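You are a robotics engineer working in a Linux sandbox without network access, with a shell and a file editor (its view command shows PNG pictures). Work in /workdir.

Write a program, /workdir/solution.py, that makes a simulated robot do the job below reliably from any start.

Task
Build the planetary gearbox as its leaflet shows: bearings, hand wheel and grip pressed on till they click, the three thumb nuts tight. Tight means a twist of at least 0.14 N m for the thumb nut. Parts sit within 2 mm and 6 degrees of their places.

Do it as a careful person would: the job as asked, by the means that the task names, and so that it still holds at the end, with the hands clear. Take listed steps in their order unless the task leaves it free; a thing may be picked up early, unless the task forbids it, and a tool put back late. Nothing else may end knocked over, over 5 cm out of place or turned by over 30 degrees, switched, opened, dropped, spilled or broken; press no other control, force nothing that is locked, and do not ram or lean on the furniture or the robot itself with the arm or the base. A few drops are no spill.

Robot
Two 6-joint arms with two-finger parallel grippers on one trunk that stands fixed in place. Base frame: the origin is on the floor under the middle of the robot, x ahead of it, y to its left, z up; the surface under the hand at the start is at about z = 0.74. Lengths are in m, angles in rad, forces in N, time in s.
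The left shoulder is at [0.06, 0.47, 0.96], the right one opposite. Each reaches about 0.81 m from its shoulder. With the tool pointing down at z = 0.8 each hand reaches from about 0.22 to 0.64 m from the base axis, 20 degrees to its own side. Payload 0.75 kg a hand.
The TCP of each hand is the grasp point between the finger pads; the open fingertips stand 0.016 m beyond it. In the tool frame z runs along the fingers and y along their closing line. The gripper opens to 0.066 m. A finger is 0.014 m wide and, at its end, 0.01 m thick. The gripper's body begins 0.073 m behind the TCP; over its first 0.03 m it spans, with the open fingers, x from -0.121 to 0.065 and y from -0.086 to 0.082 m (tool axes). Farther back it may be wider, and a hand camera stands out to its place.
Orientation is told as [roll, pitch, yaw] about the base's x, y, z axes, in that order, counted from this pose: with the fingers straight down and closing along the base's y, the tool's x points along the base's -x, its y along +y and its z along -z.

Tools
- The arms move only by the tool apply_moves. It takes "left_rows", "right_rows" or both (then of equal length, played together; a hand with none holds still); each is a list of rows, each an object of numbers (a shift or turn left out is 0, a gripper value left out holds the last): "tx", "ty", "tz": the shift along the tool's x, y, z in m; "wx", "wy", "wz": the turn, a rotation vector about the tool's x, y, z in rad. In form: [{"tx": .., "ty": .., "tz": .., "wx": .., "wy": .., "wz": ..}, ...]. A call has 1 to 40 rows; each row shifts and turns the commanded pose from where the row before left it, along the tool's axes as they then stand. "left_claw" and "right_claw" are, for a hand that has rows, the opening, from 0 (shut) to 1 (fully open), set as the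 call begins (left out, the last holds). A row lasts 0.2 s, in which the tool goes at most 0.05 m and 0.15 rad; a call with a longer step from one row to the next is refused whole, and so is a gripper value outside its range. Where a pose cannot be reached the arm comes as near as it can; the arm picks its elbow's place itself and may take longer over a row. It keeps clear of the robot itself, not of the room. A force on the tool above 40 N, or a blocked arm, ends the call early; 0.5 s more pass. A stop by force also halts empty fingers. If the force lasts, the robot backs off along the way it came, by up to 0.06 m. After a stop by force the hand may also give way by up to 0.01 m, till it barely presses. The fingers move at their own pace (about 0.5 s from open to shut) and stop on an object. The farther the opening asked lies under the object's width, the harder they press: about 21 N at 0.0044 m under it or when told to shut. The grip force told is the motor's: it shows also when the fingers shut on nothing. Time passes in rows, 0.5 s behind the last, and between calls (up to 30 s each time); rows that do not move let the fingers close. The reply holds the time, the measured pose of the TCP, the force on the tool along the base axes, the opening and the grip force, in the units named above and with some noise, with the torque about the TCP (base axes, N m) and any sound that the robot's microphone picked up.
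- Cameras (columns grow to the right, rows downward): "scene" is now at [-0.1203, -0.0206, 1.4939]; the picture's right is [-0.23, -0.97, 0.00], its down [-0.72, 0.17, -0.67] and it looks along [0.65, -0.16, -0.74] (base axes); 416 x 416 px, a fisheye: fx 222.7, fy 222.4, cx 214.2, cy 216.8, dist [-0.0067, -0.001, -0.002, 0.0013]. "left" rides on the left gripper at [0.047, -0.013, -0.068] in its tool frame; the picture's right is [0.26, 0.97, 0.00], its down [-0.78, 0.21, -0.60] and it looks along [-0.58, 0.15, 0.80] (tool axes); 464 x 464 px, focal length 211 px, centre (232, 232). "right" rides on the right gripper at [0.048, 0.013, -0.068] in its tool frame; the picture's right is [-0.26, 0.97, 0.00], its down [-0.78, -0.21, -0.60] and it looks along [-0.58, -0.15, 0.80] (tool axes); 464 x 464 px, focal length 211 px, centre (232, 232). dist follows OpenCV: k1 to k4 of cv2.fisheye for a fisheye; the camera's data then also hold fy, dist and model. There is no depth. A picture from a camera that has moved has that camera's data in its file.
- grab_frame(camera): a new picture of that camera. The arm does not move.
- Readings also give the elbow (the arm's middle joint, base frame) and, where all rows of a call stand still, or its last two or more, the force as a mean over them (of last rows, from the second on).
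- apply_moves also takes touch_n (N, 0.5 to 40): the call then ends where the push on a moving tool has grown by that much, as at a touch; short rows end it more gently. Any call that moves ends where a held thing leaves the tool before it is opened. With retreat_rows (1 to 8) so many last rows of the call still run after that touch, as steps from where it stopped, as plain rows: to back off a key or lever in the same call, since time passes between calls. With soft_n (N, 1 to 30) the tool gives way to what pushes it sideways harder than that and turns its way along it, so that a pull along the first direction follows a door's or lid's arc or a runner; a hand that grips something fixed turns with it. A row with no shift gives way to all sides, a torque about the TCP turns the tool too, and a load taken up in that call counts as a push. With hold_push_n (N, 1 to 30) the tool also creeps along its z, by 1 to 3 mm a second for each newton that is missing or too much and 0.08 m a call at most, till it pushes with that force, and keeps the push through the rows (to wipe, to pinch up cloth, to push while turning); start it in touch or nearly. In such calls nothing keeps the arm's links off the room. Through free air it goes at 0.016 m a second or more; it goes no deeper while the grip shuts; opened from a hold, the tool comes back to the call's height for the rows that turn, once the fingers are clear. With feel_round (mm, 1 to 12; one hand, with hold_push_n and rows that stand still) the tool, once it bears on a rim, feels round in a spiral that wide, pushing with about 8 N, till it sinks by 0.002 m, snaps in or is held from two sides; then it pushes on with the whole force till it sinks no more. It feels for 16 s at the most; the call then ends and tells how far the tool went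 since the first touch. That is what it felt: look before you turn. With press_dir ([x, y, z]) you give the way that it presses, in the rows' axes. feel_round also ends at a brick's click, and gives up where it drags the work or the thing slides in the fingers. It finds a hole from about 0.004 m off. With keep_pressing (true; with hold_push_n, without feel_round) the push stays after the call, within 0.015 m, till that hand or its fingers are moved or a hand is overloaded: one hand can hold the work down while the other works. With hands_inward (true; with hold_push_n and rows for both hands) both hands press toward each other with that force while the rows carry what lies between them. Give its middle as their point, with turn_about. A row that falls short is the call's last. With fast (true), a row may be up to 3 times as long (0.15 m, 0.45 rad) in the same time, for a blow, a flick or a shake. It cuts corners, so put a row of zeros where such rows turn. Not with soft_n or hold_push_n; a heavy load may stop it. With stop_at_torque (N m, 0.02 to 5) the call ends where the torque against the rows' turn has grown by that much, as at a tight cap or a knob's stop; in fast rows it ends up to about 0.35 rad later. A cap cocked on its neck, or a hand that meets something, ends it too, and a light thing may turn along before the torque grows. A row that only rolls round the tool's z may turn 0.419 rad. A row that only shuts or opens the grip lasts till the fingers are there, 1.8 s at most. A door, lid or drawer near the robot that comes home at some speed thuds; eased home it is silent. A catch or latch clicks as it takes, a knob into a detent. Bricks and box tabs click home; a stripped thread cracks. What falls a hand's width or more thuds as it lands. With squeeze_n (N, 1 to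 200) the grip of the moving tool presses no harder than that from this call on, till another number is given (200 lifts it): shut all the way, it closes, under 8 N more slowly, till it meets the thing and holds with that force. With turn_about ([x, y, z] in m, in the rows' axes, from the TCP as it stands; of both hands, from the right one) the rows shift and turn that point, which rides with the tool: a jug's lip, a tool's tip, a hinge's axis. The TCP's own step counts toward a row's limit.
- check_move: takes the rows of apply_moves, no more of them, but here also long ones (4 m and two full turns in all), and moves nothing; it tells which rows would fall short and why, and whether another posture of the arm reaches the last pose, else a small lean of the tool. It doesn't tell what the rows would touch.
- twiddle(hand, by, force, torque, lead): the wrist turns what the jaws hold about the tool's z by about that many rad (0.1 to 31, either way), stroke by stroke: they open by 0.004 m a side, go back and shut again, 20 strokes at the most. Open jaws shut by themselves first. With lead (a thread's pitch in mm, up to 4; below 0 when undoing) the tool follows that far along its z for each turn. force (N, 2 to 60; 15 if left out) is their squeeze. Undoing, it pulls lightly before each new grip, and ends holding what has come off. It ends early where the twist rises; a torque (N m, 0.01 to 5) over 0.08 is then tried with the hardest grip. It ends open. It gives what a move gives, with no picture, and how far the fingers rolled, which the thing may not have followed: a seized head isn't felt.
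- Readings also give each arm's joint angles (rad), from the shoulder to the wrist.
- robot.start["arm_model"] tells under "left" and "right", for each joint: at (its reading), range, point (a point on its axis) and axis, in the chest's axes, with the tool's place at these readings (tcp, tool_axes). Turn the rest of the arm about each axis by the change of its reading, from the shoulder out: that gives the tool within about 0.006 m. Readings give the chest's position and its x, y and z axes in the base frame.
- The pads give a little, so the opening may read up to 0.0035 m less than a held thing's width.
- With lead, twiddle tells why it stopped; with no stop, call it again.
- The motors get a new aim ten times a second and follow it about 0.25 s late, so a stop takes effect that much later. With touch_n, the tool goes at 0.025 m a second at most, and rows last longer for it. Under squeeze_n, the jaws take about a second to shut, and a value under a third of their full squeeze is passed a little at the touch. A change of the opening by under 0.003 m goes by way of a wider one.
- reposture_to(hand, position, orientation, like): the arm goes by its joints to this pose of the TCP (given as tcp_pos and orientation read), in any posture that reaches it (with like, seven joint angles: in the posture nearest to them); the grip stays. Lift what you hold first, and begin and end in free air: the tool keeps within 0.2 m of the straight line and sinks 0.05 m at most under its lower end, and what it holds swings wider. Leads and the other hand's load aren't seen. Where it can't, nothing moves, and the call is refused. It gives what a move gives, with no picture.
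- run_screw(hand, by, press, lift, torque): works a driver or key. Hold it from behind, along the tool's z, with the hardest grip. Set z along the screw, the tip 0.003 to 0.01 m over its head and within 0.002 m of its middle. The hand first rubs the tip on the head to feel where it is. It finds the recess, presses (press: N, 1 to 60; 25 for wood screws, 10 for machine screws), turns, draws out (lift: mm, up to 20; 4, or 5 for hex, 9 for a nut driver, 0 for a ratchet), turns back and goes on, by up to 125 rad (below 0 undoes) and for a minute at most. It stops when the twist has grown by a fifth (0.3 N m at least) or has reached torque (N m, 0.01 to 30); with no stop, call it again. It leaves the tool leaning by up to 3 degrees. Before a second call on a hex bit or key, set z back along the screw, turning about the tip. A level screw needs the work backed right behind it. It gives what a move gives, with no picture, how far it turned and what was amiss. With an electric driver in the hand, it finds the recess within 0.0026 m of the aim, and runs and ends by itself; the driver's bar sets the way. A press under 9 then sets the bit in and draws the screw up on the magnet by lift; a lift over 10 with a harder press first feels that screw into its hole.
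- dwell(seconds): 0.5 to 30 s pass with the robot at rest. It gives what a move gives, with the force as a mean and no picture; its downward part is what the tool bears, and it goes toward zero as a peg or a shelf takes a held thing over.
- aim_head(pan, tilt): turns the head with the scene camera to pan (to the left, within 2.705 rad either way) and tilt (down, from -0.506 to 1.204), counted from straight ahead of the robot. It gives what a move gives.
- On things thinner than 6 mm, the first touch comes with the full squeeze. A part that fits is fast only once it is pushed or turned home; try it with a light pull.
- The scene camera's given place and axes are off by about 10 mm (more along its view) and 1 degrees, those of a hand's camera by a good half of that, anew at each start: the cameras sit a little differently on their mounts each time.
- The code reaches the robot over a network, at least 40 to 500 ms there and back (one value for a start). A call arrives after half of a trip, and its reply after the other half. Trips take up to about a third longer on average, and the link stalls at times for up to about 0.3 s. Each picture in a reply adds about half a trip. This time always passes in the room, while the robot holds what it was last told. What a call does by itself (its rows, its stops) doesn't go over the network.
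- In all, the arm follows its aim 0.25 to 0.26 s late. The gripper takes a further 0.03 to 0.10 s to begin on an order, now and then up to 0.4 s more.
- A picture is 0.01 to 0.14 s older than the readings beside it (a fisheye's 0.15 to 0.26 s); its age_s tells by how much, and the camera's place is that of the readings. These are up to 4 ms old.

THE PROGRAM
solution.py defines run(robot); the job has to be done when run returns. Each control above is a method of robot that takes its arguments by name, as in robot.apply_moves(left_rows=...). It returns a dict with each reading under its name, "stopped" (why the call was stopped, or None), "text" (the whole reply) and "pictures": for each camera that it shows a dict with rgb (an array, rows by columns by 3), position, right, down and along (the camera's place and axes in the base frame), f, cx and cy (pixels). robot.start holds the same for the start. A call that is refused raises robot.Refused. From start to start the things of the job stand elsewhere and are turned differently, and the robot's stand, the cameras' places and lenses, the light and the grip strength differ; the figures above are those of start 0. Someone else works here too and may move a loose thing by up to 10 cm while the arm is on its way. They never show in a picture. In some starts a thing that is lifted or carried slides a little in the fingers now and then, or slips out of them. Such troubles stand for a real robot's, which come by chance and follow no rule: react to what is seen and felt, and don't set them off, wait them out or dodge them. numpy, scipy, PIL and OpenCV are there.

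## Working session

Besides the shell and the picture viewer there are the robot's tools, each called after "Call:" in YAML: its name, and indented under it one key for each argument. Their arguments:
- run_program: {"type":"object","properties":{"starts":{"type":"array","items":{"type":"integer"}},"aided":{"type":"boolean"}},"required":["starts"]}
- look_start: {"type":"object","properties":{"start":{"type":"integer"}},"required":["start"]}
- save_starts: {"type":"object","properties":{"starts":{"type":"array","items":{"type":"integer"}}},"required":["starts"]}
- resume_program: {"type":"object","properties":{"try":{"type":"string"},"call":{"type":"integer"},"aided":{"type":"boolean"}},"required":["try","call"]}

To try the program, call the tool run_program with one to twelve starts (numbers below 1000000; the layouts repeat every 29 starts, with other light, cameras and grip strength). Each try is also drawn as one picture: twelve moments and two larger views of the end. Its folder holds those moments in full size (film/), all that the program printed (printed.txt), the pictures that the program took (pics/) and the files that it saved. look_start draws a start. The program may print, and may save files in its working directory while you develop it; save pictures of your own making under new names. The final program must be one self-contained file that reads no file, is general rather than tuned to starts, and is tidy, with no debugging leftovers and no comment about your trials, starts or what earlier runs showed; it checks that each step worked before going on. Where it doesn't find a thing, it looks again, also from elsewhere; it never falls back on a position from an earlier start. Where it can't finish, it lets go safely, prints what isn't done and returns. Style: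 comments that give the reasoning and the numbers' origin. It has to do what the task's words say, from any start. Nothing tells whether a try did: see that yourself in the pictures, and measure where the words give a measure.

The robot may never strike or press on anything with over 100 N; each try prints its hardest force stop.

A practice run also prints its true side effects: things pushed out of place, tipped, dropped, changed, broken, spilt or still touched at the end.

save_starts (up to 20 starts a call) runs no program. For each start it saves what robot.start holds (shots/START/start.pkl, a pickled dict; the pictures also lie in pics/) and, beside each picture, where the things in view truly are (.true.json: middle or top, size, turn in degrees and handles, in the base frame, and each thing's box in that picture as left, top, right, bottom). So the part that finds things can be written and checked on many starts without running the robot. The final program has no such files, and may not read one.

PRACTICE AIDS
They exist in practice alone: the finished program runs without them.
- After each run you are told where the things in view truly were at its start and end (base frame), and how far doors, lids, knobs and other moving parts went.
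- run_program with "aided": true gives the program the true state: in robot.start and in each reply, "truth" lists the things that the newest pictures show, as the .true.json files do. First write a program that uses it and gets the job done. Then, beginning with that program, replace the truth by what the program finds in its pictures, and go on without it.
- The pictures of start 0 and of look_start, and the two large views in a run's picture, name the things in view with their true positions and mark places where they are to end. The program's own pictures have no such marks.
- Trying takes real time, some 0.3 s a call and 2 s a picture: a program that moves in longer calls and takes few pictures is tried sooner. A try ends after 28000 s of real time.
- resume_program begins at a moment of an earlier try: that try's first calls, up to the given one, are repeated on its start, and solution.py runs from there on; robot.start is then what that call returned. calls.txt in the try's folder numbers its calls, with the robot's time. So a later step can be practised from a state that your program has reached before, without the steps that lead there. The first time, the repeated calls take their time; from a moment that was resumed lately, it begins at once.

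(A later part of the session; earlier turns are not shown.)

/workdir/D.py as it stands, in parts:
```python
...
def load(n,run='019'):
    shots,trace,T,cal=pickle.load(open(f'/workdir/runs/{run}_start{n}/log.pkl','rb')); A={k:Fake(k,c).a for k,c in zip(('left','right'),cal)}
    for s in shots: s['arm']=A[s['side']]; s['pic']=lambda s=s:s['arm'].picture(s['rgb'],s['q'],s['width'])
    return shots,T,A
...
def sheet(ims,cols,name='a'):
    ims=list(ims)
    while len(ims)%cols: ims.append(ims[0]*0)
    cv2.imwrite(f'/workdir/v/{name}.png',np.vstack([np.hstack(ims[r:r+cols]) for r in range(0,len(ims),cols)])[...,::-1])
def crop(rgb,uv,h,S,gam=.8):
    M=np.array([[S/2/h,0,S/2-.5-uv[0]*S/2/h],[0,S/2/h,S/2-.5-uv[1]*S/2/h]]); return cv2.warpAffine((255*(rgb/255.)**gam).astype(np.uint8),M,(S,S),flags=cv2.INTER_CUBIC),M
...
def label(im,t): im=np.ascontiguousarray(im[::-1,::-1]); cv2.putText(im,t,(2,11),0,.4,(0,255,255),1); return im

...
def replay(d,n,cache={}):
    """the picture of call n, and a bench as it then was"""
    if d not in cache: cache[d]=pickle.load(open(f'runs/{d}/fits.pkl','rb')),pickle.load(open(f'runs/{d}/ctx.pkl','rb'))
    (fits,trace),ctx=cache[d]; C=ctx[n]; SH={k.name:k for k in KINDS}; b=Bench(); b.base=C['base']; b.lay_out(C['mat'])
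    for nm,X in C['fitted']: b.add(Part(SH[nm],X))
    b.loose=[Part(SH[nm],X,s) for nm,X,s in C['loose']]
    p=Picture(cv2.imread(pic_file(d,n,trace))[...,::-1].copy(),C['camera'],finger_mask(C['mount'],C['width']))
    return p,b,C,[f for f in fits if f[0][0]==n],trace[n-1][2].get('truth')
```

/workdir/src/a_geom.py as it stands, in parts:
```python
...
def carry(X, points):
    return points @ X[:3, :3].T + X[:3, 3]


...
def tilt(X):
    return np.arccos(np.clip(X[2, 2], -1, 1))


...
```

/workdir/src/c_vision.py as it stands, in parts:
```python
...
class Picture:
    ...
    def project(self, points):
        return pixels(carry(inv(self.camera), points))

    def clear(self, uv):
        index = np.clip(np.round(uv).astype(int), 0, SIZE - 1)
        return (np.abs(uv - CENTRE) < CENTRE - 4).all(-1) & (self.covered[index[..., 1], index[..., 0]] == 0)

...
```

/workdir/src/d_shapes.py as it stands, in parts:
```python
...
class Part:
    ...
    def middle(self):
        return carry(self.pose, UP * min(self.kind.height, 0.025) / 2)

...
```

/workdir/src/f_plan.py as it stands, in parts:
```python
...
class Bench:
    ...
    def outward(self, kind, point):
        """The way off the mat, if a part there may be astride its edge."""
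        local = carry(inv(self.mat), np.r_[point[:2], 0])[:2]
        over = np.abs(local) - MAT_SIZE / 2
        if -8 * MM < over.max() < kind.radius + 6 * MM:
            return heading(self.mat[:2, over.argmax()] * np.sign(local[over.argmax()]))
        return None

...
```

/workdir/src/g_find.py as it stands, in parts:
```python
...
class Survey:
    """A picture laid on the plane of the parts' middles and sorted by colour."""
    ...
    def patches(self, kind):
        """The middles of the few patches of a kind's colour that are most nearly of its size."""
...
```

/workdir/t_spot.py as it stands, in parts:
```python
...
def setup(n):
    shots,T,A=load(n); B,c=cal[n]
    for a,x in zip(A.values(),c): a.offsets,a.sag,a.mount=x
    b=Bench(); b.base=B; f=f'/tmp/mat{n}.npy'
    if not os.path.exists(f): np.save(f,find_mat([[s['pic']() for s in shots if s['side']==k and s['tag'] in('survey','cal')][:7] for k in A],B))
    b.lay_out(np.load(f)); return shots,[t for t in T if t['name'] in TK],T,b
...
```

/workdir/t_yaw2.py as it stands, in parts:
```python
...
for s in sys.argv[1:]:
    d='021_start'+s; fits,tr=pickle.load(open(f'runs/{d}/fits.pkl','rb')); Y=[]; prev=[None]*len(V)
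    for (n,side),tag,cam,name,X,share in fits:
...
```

```bash
cd /workdir && cat > t_sun.py <<'EOF'
from D import *
ims=[]
for s,P in (('3',(.264,.121)),('10',(.327,.361)),('12',(.263,.189))):
    d='021_start'+s; ctx=pickle.load(open(f'runs/{d}/ctx.pkl','rb')); fits,tr=pickle.load(open(f'runs/{d}/fits.pkl','rb'))
    shots,T,A=load(int(s)); 
    from t_spot import setup
    shots,Pp,T,b=setup(int(s)); k=0
    for sh in shots:
        p=sh['pic'](); uv=p.project(np.r_[P,.76])
        if not p.clear(uv[None])[0] or sh['tag']=='cal' and k>1: continue
        sv=Survey(p,b); c=np.round((np.array(P)-GROUND[0,0])/CELL).astype(int); m=sv.masks['white'][c[0]-40:c[0]+40,c[1]-40:c[1]+40]
        parts=[q for q in sv.parts([SUN])]; pts=[x for x in sv.patches(SUN) if np.linalg.norm(x-P)<.04]
        print(s,sh['tag'],sh['side'],'d%.2f'%np.linalg.norm(p.camera[:3,3]-np.r_[P,.75]),np.round(pts,3),[('%.2f'%q.score,np.round(q.middle[:2],3),round(tilt(q.pose),2)) for q in parts if np.linalg.norm(q.middle[:2]-P)<.04],b.outward(SUN,np.array(P)),carry(inv(b.mat),np.r_[P,0])[:2])
        if k<4: ims+=[label(crop(p.rgb,uv,45,180)[0],s),cv2.resize(np.dstack([m*255]*3).astype(np.uint8),(180,180),interpolation=0)[::-1,::-1]]
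        k+=1
sheet(ims,8)
EOF
python3 t_sun.py 2>&1 | cut -c1-200
```

```text
3 survey left d0.30 [[0.27 0.12]] [('0.47', array([0.27, 0.12]), np.float64(0.0))] 3.1335926535897936 [-0.17  0.12]
3 cal right d0.31 [[0.27 0.12]] [('0.34', array([0.28, 0.11]), np.float64(1.85))] 3.1335926535897936 [-0.17  0.12]
3 close sun gear left d0.21 [[0.27 0.12]] [('0.62', array([0.27, 0.12]), np.float64(0.0))] 3.1335926535897936 [-0.17  0.12]
3 close thumb nut left d0.17 [[0.27 0.12]] [('0.39', array([0.28, 0.12]), np.float64(1.85))] 3.1335926535897936 [-0.17  0.12]
10 survey left d0.30 [[0.32 0.35]] [('0.47', array([0.32, 0.35]), np.float64(0.34))] 1.5567963267948968 [-0.12  0.36]
10 survey left d0.31 [[0.33 0.36]] [('0.34', array([0.33, 0.35]), np.float64(0.0))] 1.5567963267948968 [-0.12  0.36]
10 close thumb nut left d0.17 [[0.33 0.36]] [('0.23', array([0.32, 0.36]), np.float64(0.34))] 1.5567963267948968 [-0.12  0.36]
10 close thumb nut left d0.15 [[0.33 0.35]] [('0.22', array([0.33, 0.34]), np.float64(1.85))] 1.5567963267948968 [-0.12  0.36]
10 close sun gear left d0.22 [[0.32 0.35]] [('0.51', array([0.32, 0.35]), np.float64(0.0))] 1.5567963267948968 [-0.12  0.36]
12 survey left d0.28 [[0.28 0.19]] [('0.61', array([0.28, 0.19]), np.float64(0.0))] -3.137592653589793 [-0.18  0.13]
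12 cal left d0.27 [[0.28 0.2 ]] [('0.43', array([0.28, 0.18]), np.float64(1.85))] -3.137592653589793 [-0.18  0.13]
12 close sun gear left d0.21 [[0.28 0.19]] [('0.68', array([0.28, 0.19]), np.float64(0.0))] -3.137592653589793 [-0.18  0.13]
```

View /workdir/v/a.png

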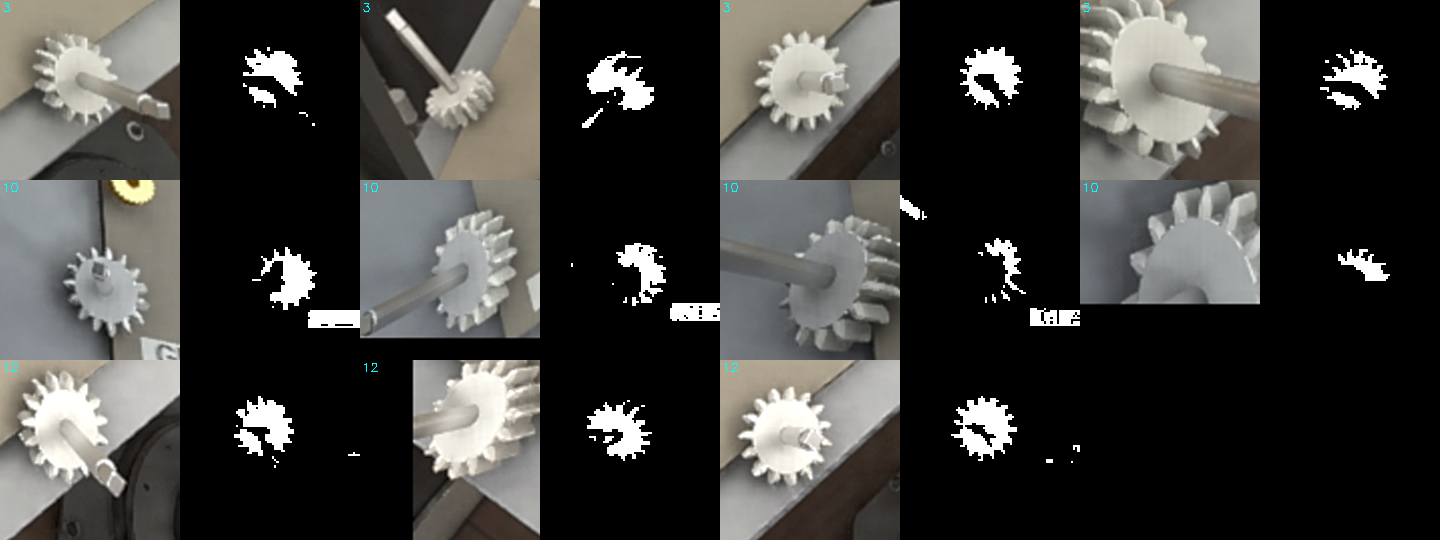

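```bash
cd /workdir && ls && wc -l src/*.py
```

```text
D.py
__pycache__
an1.py
an2.py
an3.py
an4.py
an5.py
an6.py
an7.py
basefit.py
basefit2.py
basep.npy
both.sh
cal019.pkl
crop.py
d2.py
d3.py
d4.py
d5.py
data.py
dev.py
dims.py
ed.py
ev.py
exp.py
exp2.py
fing.npz
fing.py
fing2.py
fing3.py
harness.py
kin.py
kinfit.py
lg.py
lib0.py
lib1.py
mock0.py
mock1.py
mock2.py
mock3.py
mont.py
ov.py
ovb.py
ovl.py
pics
plot.py
prof.py
runs
shots
shots_view.py
shp.py
sol018.py
solution.py
src
start0
t1.py
t2.py
t3.py
t_base.py
t_loc.py
t_lv.py
t_p.py
t_post.py
t_reach.py
t_reg.py
t_spot.py
t_sun.py
t_tamp.py
t_v.py
t_yaw.py
t_yaw2.py
teeth_old.txt
tile.py
tomo.py
tr.py
tt.py
v
  138 src/a_geom.py
  242 src/b_arm.py
  260 src/c_vision.py
  198 src/d_shapes.py
  122 src/e_calib.py
  266 src/f_plan.py
  158 src/g_find.py
  508 src/h_job.py
 1892 total
```

```bash
cd /workdir && cat src/h_job.py
```

```text
# ---------------------------------------------------------------- the job

TRAVEL = 0.90  # what hangs from the hand at this height clears the gearbox
HOVER = 8 * MM
TIGHT = 0.2  # N m: the 0.14 that the task asks for, and a margin for the joints' friction in the reading


class GiveUp(Exception):
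    """The job cannot go on."""


class Job:
    def __init__(self, robot):
        self.link, self.bench = Link(robot), Bench()
        self.arms = [Arm(self.link, side) for side in ("left", "right")]
        self.arm = self.held = None  # the arm at work, and its part with the pose in the tool's frame

    # ------------------------------------------------------------ looking round

    def park(self, arm):
        """Out to the arm's own side, clear of the other arm and of the mat."""
        point = np.array([0.32, -0.44 * arm.sense, 1.0])
        arm.travel(hand_pose(point, heading(point - arm.shoulder), 0.3), 0.95, FULL_OPENING)

    def use(self, arm):
        if self.arm not in (None, arm):
            self.park(self.arm)
        self.arm = arm

    def tour(self, arm, poses):
        """A shot (arm, picture, joint readings, opening) from each pose."""
        self.use(arm)
        arm.travel(poses[0], TRAVEL, FULL_OPENING)
        shots = []
        for X in poses:
            arm.move([X, X])
            shots.append((arm, arm.snap(), arm.joints, arm.width))
        return shots

    def overview(self, arm, lap):
        """Shots of an arm's half of the table; later laps look from nearer and from other sides."""
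        ys = {"left": (0.44, 0.18), "right": (-0.34, -0.08)}[arm.side]
        aims = [(0.35, ys[0]), (0.55, ys[0]), (0.55, ys[1]), (0.35, ys[1])]
        if lap:
            ys = np.linspace(ys[0], 0.05, 4)
            aims = [(x, y) for x, way in ((0.31, 1), (0.46, -1), (0.61, 1)) for y in ys[::way]]
        views = [(np.r_[aim, MAT], 0.24 if lap else 0.28, (0, 0.5, -0.5)[lap % 3]) for aim in aims]
        if self.bench.mat is None:  # with the wall's place unknown, the hand keeps square to it
            return self.tour(arm, [arm.view(point, distance) for point, distance, _ in views])
        return self.tour(arm, [self.viewpoint(arm, *view) for view in views])

    def search(self, lap):
        self.bench.mirages = []
        for arm in sorted(self.arms, key=lambda arm: arm is not self.arm):
            for _, *shot in self.overview(arm, lap):
                note(arm.picture(*shot), self.bench)

    def take_bearings(self):
        """Measure the cameras' mounts and the joints' errors, and find the base, the mat and the parts."""
        bench, mounts = self.bench, [arm.mount for arm in self.arms]
        self.park(self.arms[1])
        for lap in range(3):
            overview, fingers = [], []
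            for arm, mount in zip(self.arms, mounts):
                shots = self.overview(arm, lap)
                fit = sight_fingers(np.mean([rgb for _, rgb, *_ in shots], 0), mount, arm.width)
                arm.offsets, arm.sag, arm.mount = np.zeros(6), np.zeros(2), inv(fit.pose) @ mount
                overview, fingers = overview + shots, fingers + [(mount, fit)]
            base = shift(*max((spot_base(arm.picture(*shot)) for arm, *shot in overview), key=lambda spot: spot[0])[1], MAT)
            shots = []
            for arm in self.arms[::-1]:  # views that differ in every joint: distance, swing, pitch and roll
                views = [arm.view(base[:3, 3] + UP * 0.02, *view) for view in (
                    (0.2, 0, 0, -1.1), (0.17, -0.5, 0.3, -0.5), (0.24, 0, 0.5, 0), (0.17, 0, 0, 0),
                    (0.22, 0.5, 0.3, 0.5), (0.18, 0, 0, 1.1), (0.26, 0.3, 0.15, -0.3), (0.2, -0.3, 0.1, 0.6))]
                shots += self.tour(arm, [raised(X, max(0.0, 0.86 - X[2, 3])) for X in views])
            bench.base = measure_arms(self.arms, shots, fingers, base)
            if bench.base is not None:
                bench.lay_out(find_mat([[shot for shot in overview + shots[::3] if shot[0] is arm] for arm in self.arms],
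                                       bench.base))
                for arm, *shot in shots[2::4] + overview:
                    note(arm.picture(*shot), bench)
                return
        raise GiveUp("the base was not found")

    def viewpoint(self, arm, point, distance, swing=0.0, pitch=0.0):
        """A view of a point that keeps the hand clear, if need be with less swing and more pitch."""
        views = []
        for share, more in ((1, 0), (1, 0.2), (0, 0), (0, 0.2), (1, 0.4), (0, 0.4), (0, 0.6)):
            X = arm.view(point, distance, swing * share, pitch + more)
            while self.bench.room(X, FULL_OPENING) < 12 * MM:
                X = raised(X, 0.01)
            views.append((max(0, self.bench.trespass(X)) + (not arm.reaches(X, 0.2)), X))
            if views[-1][0] == 0:
                break
        return min(views, key=lambda view: view[0])[1]

    def find(self, seat):
        """A loose part for a seat, as a close picture has just shown it. A doubtful one has to wait till the table
        has been searched for a better."""
        bench, kind, fitter = self.bench, seat.kind, self.fitter(seat)
        for lap, enough in enumerate((1.3, 1.1, 0.95)):
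            if lap:
                self.search(lap)
            for _ in range(6):
                parts = [part for part in bench.loose if part.kind is kind]
                if not parts:
                    break
                part = max(parts, key=lambda part: min(part.score, 0.8) - 0.05 * tilt(part.pose)
                           - 0.15 * np.linalg.norm(part.middle - fitter.shoulder))
                arm = fitter if needed_pitch(fitter, part.middle) < 0.5 else min(
                    self.arms, key=lambda arm: np.linalg.norm(part.middle - arm.shoulder))
                self.use(arm)
                arm.travel(self.viewpoint(arm, part.middle, 0.17, (0, 0.4, -0.4)[lap]), TRAVEL, FULL_OPENING)
                picture, aim = arm.look(), part.middle
                note(picture, bench)
                near = [part for part in bench.loose if part.kind is kind and np.linalg.norm(part.middle - aim) < 0.03]
                for part in sorted(near, key=lambda part: np.linalg.norm(part.middle - aim)):
                    fit = locate(picture, part, bench)
                    if fit.share > 0.35 and fit.share + part.score > enough:
                        part.pose, part.score = bench.grounded(kind, fit.pose, picture), 1.0
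                        return part
                    bench.discard(part)
        raise GiveUp(f"no {kind.name} was found")

    def fitter(self, seat):
        """The arm that has to lean the least at a seat."""
        return min(self.arms, key=lambda arm: needed_pitch(arm, carry(self.bench.place(seat), UP * 0.02)))

    def see_held(self, picture, first=False):
        """Find how the part sits in the fingers. The pads fix it across, but it may slide and pivot on them. After
        the first sight, a poor one changes nothing, and one that agrees with it is averaged in."""
        arm, held, kind = self.arm, self.held, self.held.kind
        if not -5 * MM < arm.width - span(kind, held.pose) < 4 * MM:
            raise Mishap(f"the fingers' opening does not fit the {kind.name}")
        pad, guess = arm.tool @ shift(*PAD), arm.tool @ held.pose
        trust = weights_in(pad, guess, 0.015, 0.04, 0.02 if kind is CARRIER else 0.1, 2 * MM, 0.4 * MM, 2 * MM)
        pivots = [pad @ turn(1, angle) @ inv(pad) @ guess for angle in np.arange(-4, 5) * 0.08]
        slides = picture.search(kind.shape, pivots, lattice(6 * MM, 1 * MM, pad[:3, ::2].T), 3)
        fit = max([picture.fit(kind.shape, guess, trust, (4, 3, 2, 2))]
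                  + [picture.fit(kind.shape, X, trust, (3, 2, 2)) for X in slides],
                  key=lambda fit: fit.support * (1 - 0.2 * min(1, np.linalg.norm(gap(fit.pose, guess)[:3]) / 0.2)))
        if first and fit.share < 0.3:
            raise Mishap(f"the {kind.name} does not show between the fingers")
        if kind.radius < 0.015:  # the plane between the pads tells a small part's distance better than its size does
            across, middle = pad[:3, 1], Part(kind, fit.pose).middle
            fit.pose = slid(fit.pose, picture.camera[:3, 3], middle, across, across @ pad[:3, 3], 0.8)
        change = gap(fit.pose, guess)
        if first or fit.share > 0.7 * held.score:
            agrees = not first and np.linalg.norm(change[:3]) < 0.05 and np.linalg.norm(change[3:]) < 1.5 * MM
            held.pose = inv(arm.tool) @ nudge(guess, change * (0.4 if agrees else 1))
            held.score = max(fit.share, held.score * (not first))
        return fit

    def see_base(self, picture):
        """Follow the base. The pose is kept as this arm sees it here, with what error its calibration has left."""
        bench, start = self.bench, level(self.bench.base, MAT)
        others = [(self.held.kind.shape, self.arm.tool @ self.held.pose)] if self.held else []
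        trust = weights(0.002, 0.002, 0.03, 3 * MM, 3 * MM, 0.4 * MM)
        fit = picture.fit(bench.gearbox, start, trust, (8, 6, 4, 3, 2, 2), others)
        for reach, spin in ((0.015, 0.3), (0.11, 1.05)):  # it has been dragged, or moved by someone
            if fit.share < 0.45:
                for X in picture.search(bench.gearbox, [start], lattice(reach, reach / 30, LEVEL), 2, others):
                    spun = [X @ turn(2, angle) for angle in np.arange(-spin, spin, 0.03)]
                    X, = picture.search(bench.gearbox, spun, lattice(3 * MM, 1.5 * MM, LEVEL), 1, others)
                    fit = max(fit, picture.fit(bench.gearbox, X, trust, (4, 3, 2, 2), others), key=lambda fit: fit.support)
        if fit.share < 0.35:
            raise Mishap("the base does not show where it was")
        bench.base = level(fit.pose, fit.pose[2, 3])
        return fit

    def observe(self, seat=None):
        """Bring the held part and the base up to date; also the grip's seat, since the wheel is free to turn."""
        picture = self.arm.look()
        if self.held:
            self.see_held(picture)
        self.see_base(picture)
        if seat and seat.kind is GRIP:
            fit = self.sight(picture, self.bench.fitted[-1])
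            if fit.share > 0.45:
                seat.pose = shift(*carry(inv(self.bench.base) @ fit.pose, np.r_[CRANK, 10] * MM))
        return picture

    # ------------------------------------------------------------ taking and setting down

    def plan(self, part, seat):
        """The arm, tool pose and opening to take a part with: straight for its seat if that can be done, else for
        setting it down upright within the reach of the arm that works at the seat."""
        bench, kind, best = self.bench, part.kind, (np.inf,)
        spots, sequels = bench.spots(kind, self.fitter(seat)), {}
        for cramped in (False, True):
            for pitch in sorted(PITCHES[12:15:2].tolist() + PITCHES[1::2].tolist() + [0.85], key=abs):
                if best[0] < 1.5 * cramped + 0.5 * abs(pitch) + 0.3:
                    break
                for arm in self.arms:
                    for cost, X, opening in bench.grasps(arm, part, pitch, cramped)[:8]:
                        in_hand, cost = gripped(part, X), cost + 1.5 * cramped + 0.1 * (arm is not self.arm)
                        if cost > best[0]:
                            break
                        key = arm, *np.round(np.r_[in_hand[:3, 2] * 10, in_hand[:2, 3] * 50]), kind is WHEEL and cost
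                        if key not in sequels:
                            sequels[key] = bench.placing(arm, seat, in_hand)[0]
                            if sequels[key] == np.inf and cost + 1 < best[0]:
                                sequels[key] = 1 + bench.setting(arm, kind, in_hand, spots)[0]
                        best = min(best, (cost + sequels[key], arm, X, opening), key=lambda way: way[0])
        if best[0] == np.inf:
            bench.discard(part)
            raise Mishap(f"no hand can get at this {kind.name}")
        return best[1:]

    def grasp(self, part, arm, X, opening):
        """Take a part with the tool at X, which follows the part as closer pictures correct its pose."""
        kind, handle, least = part.kind, carry(inv(part.pose) @ X, PAD), X[2, 3] - 2.5 * MM
        self.use(arm)
        arm.travel(raised(X, 0.046), TRAVEL, opening)
        part.score = 0.6  # should the grasp fail, another part is tried first
        for attempt in range(4):
            before = part.pose
            self.see_loose(arm.look(), part)
            X = follow_part(part, before, handle) @ X
            X[2, 3] = max(X[2, 3], least)
            if attempt and np.hypot(*(X - arm.tool)[:2, 3]) < 1.5 * MM:
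                break
            arm.arrive(raised(X, 0.022), 1 * MM, 2)
        self.bench.spurned.append(X)
        if arm.lower(X[2, 3]) > 4 * MM:
            raise Mishap(f"the fingers did not get down beside the {kind.name}")
        arm.grip(0, 3)
        self.held = Part(kind, gripped(part, arm.tool))
        if arm.rise(0.04)["stopped"]:
            raise Mishap(f"the {kind.name} did not come up")
        self.see_held(arm.look(), first=True)
        self.held.pose = righted(kind, self.held.pose)
        self.bench.loose.remove(part)
        self.bench.spurned.pop()

    def see_loose(self, picture, part):
        kind, sway = part.kind, 0.01 if upright(part.pose) else 0.05
        others = self.bench.things(part.middle, 0.06, part)
        trust = weights(sway, sway, 0.05, 4 * MM, 4 * MM, 1.5 * MM + kind.perch / 2)
        fit = max((picture.fit(kind.shape, X, trust, (4, 3, 2, 2), others, part.pose)
                   for X in picture.search(kind.shape, [part.pose], lattice(10 * MM, 0.7 * MM, LEVEL), 3, others)),
                  key=lambda fit: fit.support)
        if fit.share < 0.35:
            raise Mishap(f"the {kind.name} is no longer where it was")
        part.pose = self.bench.grounded(kind, fit.pose, picture)
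        return fit

    def let_go(self):
        """Open the fingers well clear of the part, and lift them off it."""
        self.arm.grip(self.arm.width + SLACK + 1.5 * MM, 3)
        self.held = None
        self.arm.rise(0.04)

    def set_down(self, seat):
        arm, held = self.arm, self.held
        X = self.bench.setting(arm, held.kind, held.pose, self.bench.spots(held.kind, self.fitter(seat)))[1]
        if X is None:
            raise GiveUp(f"there is no place to set the {held.kind.name} down")
        arm.travel(raised(X, 0.03), TRAVEL)
        self.see_held(arm.look())
        arm.lower(arm.tool[2, 3] - lowest(held.kind, arm.tool @ held.pose) + MAT + 0.5 * MM)
        self.bench.loose.append(Part(held.kind, arm.tool @ held.pose, 1.0, 1.0))
        self.let_go()

    def fetch(self, seat):
        """Get a part into a hand that can take it to its seat; returns the tool's pose there."""
        for _ in range(5):
            part = self.find(seat)
            self.grasp(part, *self.plan(part, seat))
            cost, X = self.bench.placing(self.arm, seat, self.held.pose)
            if cost < np.inf:
                return X
            self.set_down(seat)
        raise Mishap(f"the {seat.kind.name} could not be brought into a hold that suits its seat")

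    # ------------------------------------------------------------ fitting

    def aligned(self, seat, X, twist=0.0):
        """The tool pose near X at which the held part is in its seat. A tilt under 2 degrees is within both the
        picture's error and the play on a post, and is left alone."""
        have, want = X @ self.held.pose, self.bench.place(seat)
        slant = np.cross(have[:3, 2], UP)
        spin = wrap(heading(want[:, 0]) - heading(have[:, 0]), seat.kind.period) if seat.kind.period else twist
        turned = nudge(have, np.r_[slant * (np.linalg.norm(slant) > 0.035) + UP * spin, want[:3, 3] - have[:3, 3]])
        return turned @ inv(self.held.pose)

    def offset(self, seat):
        """Where the held part is, counted from its seat."""
        return (self.arm.tool @ self.held.pose - self.bench.place(seat))[:3, 3]

    def line_up(self, seat, X):
        """Hover over the seat until the picture shows the part above it. The way down drifts outward by some
        0.6 mm, so the hand starts a little inward."""
        inward = np.r_[polar(0.4 * MM, heading(self.arm.shoulder - X[:3, 3])), 0]
        for tolerance in (0.8 * MM, 1 * MM, 1.3 * MM, 2.5 * MM):
            self.arm.arrive(shift(*inward) @ raised(X, seat.entry + HOVER))
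            self.observe(seat)
            X = self.aligned(seat, X)
            if lean(X) > seat.steepest + 0.1:
                raise Mishap(f"the {seat.kind.name} has turned in the fingers")
            askew = np.linalg.norm(gap(X, self.arm.tool)[:3])
            if np.hypot(*(self.offset(seat) - inward)[:2]) < tolerance and askew < 0.035 + 5 * tolerance:
                return X
        raise Mishap(f"the {seat.kind.name} could not be lined up")

    def descend(self, seat, height, stride=6 * MM):
        """Command the held part down to that height over its seat."""
        self.arm.sink(self.arm.tool[2, 3] - self.offset(seat)[2] + height, stride)

    def bear(self, seat, height):
        """Command the held part 6 mm past that height, and once more if friction has kept it from getting there."""
        self.descend(seat, height - 6 * MM, 3 * MM)
        if self.offset(seat)[2] > height + 1.5 * MM:
            self.descend(seat, height - 4 * MM, 3 * MM)

    def passes(self, seat, height, pin):
        """Take the held part through a gate at that height: it has passed if it follows the hand 3.5 mm down. If it
        does not, feel for the pin, or turn it to and fro till the teeth or the square's corners mesh."""
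        arm = self.arm
        self.bear(seat, height)
        if self.offset(seat)[2] > height - 3.5 * MM and pin:
            arm.press(8, (0.0,) * 3, feel_round=3)
            arm.restart()
        elif self.offset(seat)[2] > height - 3.5 * MM:
            n = max(3, int(seat.twist / 0.1))
            arm.press(4, np.repeat([0, 1, -1, -1, 1, 0], n) * seat.twist / n, self.bench.place(seat)[:3, 3])
        self.observe()
        offset = self.offset(seat)
        return offset[2] < height - 3.5 * MM and np.hypot(*offset[:2]) < 6 * MM and tilt(arm.tool @ self.held.pose) < 0.25

    def mount(self, seat, X):
        """Bring the held part onto its pin and let it go there."""
        arm = self.arm
        arm.travel(raised(X, seat.entry + HOVER + 0.024), max(TRAVEL, X[2, 3] + seat.entry + 0.02))
        for attempt in range(5):
            self.observe(seat)
            X = self.line_up(seat, self.aligned(seat, X, 0.3 * seat.twist * attempt * (-1) ** attempt))
            if seat.kind is NUT:
                return self.start_nut(seat)
            if all(self.passes(seat, *gate) for gate in seat.gates):
                self.descend(seat, seat.release)
                if seat.kind in (WHEEL, GRIP):
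                    arm.press(18)
                return self.let_go()
            arm.rise(seat.entry + 0.02 - self.offset(seat)[2])
            arm.sync()
        raise Mishap(f"the {seat.kind.name} would not go on")

    def start_nut(self, seat):
        """Set the held nut on its post's tip, and turn it onto the thread about the post's axis."""
        self.bear(seat, seat.entry)
        self.probe("set")
        self.arm.press(4, (0.0,) * 2 + (0.13,) * (15 if lean(self.arm.tool) < 0.05 else 6), self.bench.place(seat)[:3, 3])
        self.arm.restart()
        self.probe("started")
        self.let_go()

    def sight(self, picture, seat):
        """Fit a part that sits on a seat's pin. The height at which it belongs is given the benefit of a doubt."""
        bench, kind, X = self.bench, seat.kind, self.bench.place(seat)
        others = [(bench.gearbox, bench.base)] * (seat not in bench.fitted)
        others += [(self.held.kind.shape, self.arm.tool @ self.held.pose)] if self.held else []
        poses = [X @ turn(2, spin) for spin in (np.arange(72) * np.pi / 36 if kind is WHEEL else [0])]
        heights = np.outer(np.arange(-2 * MM, seat.entry + 4 * MM, 0.5 * MM), UP)
        play = 1 * MM if kind in (RING, GRIP) else 0.5 * MM
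        trust = weights(0.03, 0.03, 0.05, play, play, 3 * MM)
        starts = picture.search(kind.shape, poses, heights, 4, others) + picture.search(kind.shape, poses, STILL, 1, others)
        return max((picture.fit(kind.shape, Y, trust, (3, 2, 2), others) for Y in starts),
                   key=lambda fit: fit.support + 0.25 * abs(fit.support) * ((fit.pose - X)[2, 3] < 3 * MM))

    def inspect(self, seat, least=0.35):
        """The part that sits on a seat's pin, seen at 30 degrees from the vertical so that its height shows, and if
        need be from other sides; None if none shows."""
        point = carry(self.bench.place(seat), UP * seat.kind.height)
        self.use(self.arm if needed_pitch(self.arm, point) < 0.55 else self.fitter(seat))
        fits = []
        for swing in (0, 0.7, -0.7):
            self.arm.travel(self.viewpoint(self.arm, point, 0.14, swing, 0.35), TRAVEL - 0.03, FULL_OPENING)
            fit = self.sight(self.observe(), seat)
            if np.hypot(*(fit.pose - self.bench.place(seat))[:2, 3]) < 3 * MM:
                fits.append((fit.share, inv(self.bench.base) @ fit.pose))
                if fit.share > 0.55:
                    break
        share, pose = max(fits, key=lambda fit: fit[0], default=(0, None))
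        return Part(seat.kind, self.bench.base @ pose, share) if share > least else None

    def stance(self, part, point, pad, opening, steepest=0.5):
        """The arm and tool pose that bring a pad point to a point on the gearbox, clear of all else."""
        self.bench.loose.append(Part(part.kind, part.pose))
        ways = [(self.bench.cost(arm, raised(X, 6 * MM), opening) + 0.3 * (arm is not self.arm)
                 + 0.02 * np.linalg.norm(gap(X, arm.tool)[:3]) + 3 * pitch * (part.kind is NUT), arm, X)
                for arm in self.arms for least in [needed_pitch(arm, point)]
                for pitch in np.arange(0, min(steepest, least + 0.12), 0.05) for yaw in YAWS[::2]
                for X in [hand_pose(point, yaw, pitch) @ shift(*-pad(pitch))]]
        self.bench.loose.pop()
        cost, arm, X = min(ways, key=lambda way: way[0])
        if cost == np.inf:
            raise Mishap(f"no hand can get at the {part.kind.name}")
        return arm, X

    def approach(self, seat, arm, X, height, opening):
        """Hover that high over a tool pose on the gearbox; returns the pose as the base then shows."""
        self.use(arm)
        arm.travel(raised(X, height + 0.022 + max(0.0, MAT + 0.075 - X[2, 3])), MAT + 0.115, opening)
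        before = self.bench.place(seat)
        self.observe()
        X = shift(*(self.bench.place(seat) - before)[:3, 3]) @ X
        arm.arrive(raised(X, height), 0.8 * MM, 3, 0.02)
        return X

    def tamp(self, seat, part, force):
        """Press a part home with the fingertips, which straddle its pin. Returns how high over its seat it then is,
        as they feel it."""
        kind = part.kind
        top = carry(part.pose, UP * kind.height)
        if kind is RING:  # on the side that stands highest
            top = max(carry(part.pose, np.c_[polar(0.063, YAWS), np.full(36, kind.height)]), key=lambda point: point[2])
        arm, X = self.stance(part, top, lambda pitch: np.array([4 + 8 * pitch, 0, 16]) * MM, kind.straddle)
        wide = kind.straddle + 10 * MM * (kind.straddle > 0)
        X = self.approach(seat, arm, X, 8 * MM, wide)
        arm.grip(kind.straddle, 2)
        arm.sink(X[2, 3] + 2 * MM)
        arm.press(force, (0.0,) * 10)
        felt = (arm.tool - X)[2, 3] + top[2] - kind.height - self.bench.place(seat)[2, 3]
        arm.grip(wide, 1)
        arm.rise(0.05)
        arm.sync()
        return felt

    def tighten(self, seat, part):
        return True

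    def finish(self, seat, clicks):
        """See to it that a part on its pin is home: low enough, and clicked if it should. False if it is not on.
        Where the pictures leave a doubt, the height is felt."""
        felt = np.inf
        for force in (10, 16, 22, None):
            part, place = self.inspect(seat), self.bench.place(seat)
            if seat.kind is NUT:
                return part is not None and self.tighten(seat, part)
            seen = part is not None and (part.pose - place)[2, 3] < 3 * MM and tilt(part.pose) < 0.09
            if felt < -4 * MM and not seen:
                return False
            if part is not None and seat.kind is WHEEL:
                seat.pose = level(inv(self.bench.base) @ part.pose, seat.pose[2, 3])
            if (seen or abs(felt) < 2 * MM) and (self.link.clicks > clicks or not seat.click or not force):
                return True
            if force:
                felt = self.tamp(seat, part or Part(seat.kind, place), force if seat.click else force / 2)
        raise Mishap(f"the {seat.kind.name} does not go home")

    def recover(self, seat):
        """Get the hand free and empty. True if it still had its part and has set it down."""
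        arm = self.arm
        arm.restart()
        if self.held and arm.width > 0.5 * min(self.held.kind.width, self.held.kind.height):
            arm.rise(0.05)
            arm.sync()
            try:
                self.set_down(seat)
                return True
            except Mishap as mishap:
                print(mishap)
        self.let_go()
        arm.sync()
        return False

    def build(self, seat):
        """Fit one part. One that has got away from the fingers may have fallen onto its pin."""
        clicks, placed, astray = self.link.clicks, False, False
        if seat.kind is GRIP:
            seat.pose = shift(*carry(self.bench.fitted[-1].pose, np.r_[CRANK, 10] * MM))
        for _ in range(8):
            try:
                if not placed and not (astray and self.inspect(seat, 0.55)):
                    astray = False
                    X = self.fetch(seat)
                    astray = True
                    self.mount(seat, X)
                placed = True
                if self.finish(seat, clicks):
                    return self.bench.add(seat)
                placed = astray = False
            except Mishap as mishap:
                print(mishap)
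                astray &= not self.recover(seat)
        raise GiveUp(f"the {seat.kind.name} could not be fitted")


def follow_part(part, before, handle):
    """The level motion of a part's handle since it was thought to be at that pose."""
    a, b = (carry(X, handle) for X in (before, part.pose))
    axis = 0 if part.kind is CARRIER else 2
    turned = wrap(heading(part.pose[:, axis]) - heading(before[:, axis])) if axis == 0 or lying(before) else 0
    return shift(*b) @ turn(2, turned) @ shift(*-a)


def run(robot):
    job, seats = Job(robot), leaflet()
    try:
        job.take_bearings()
        for seat in seats:
            job.build(seat)
    except (GiveUp, Mishap, robot.Refused) as trouble:
        print(f"Stopped: {trouble}. Not fitted:", ", ".join(seat.kind.name for seat in seats[len(job.bench.fitted):]))
    job.park(job.arm)
```

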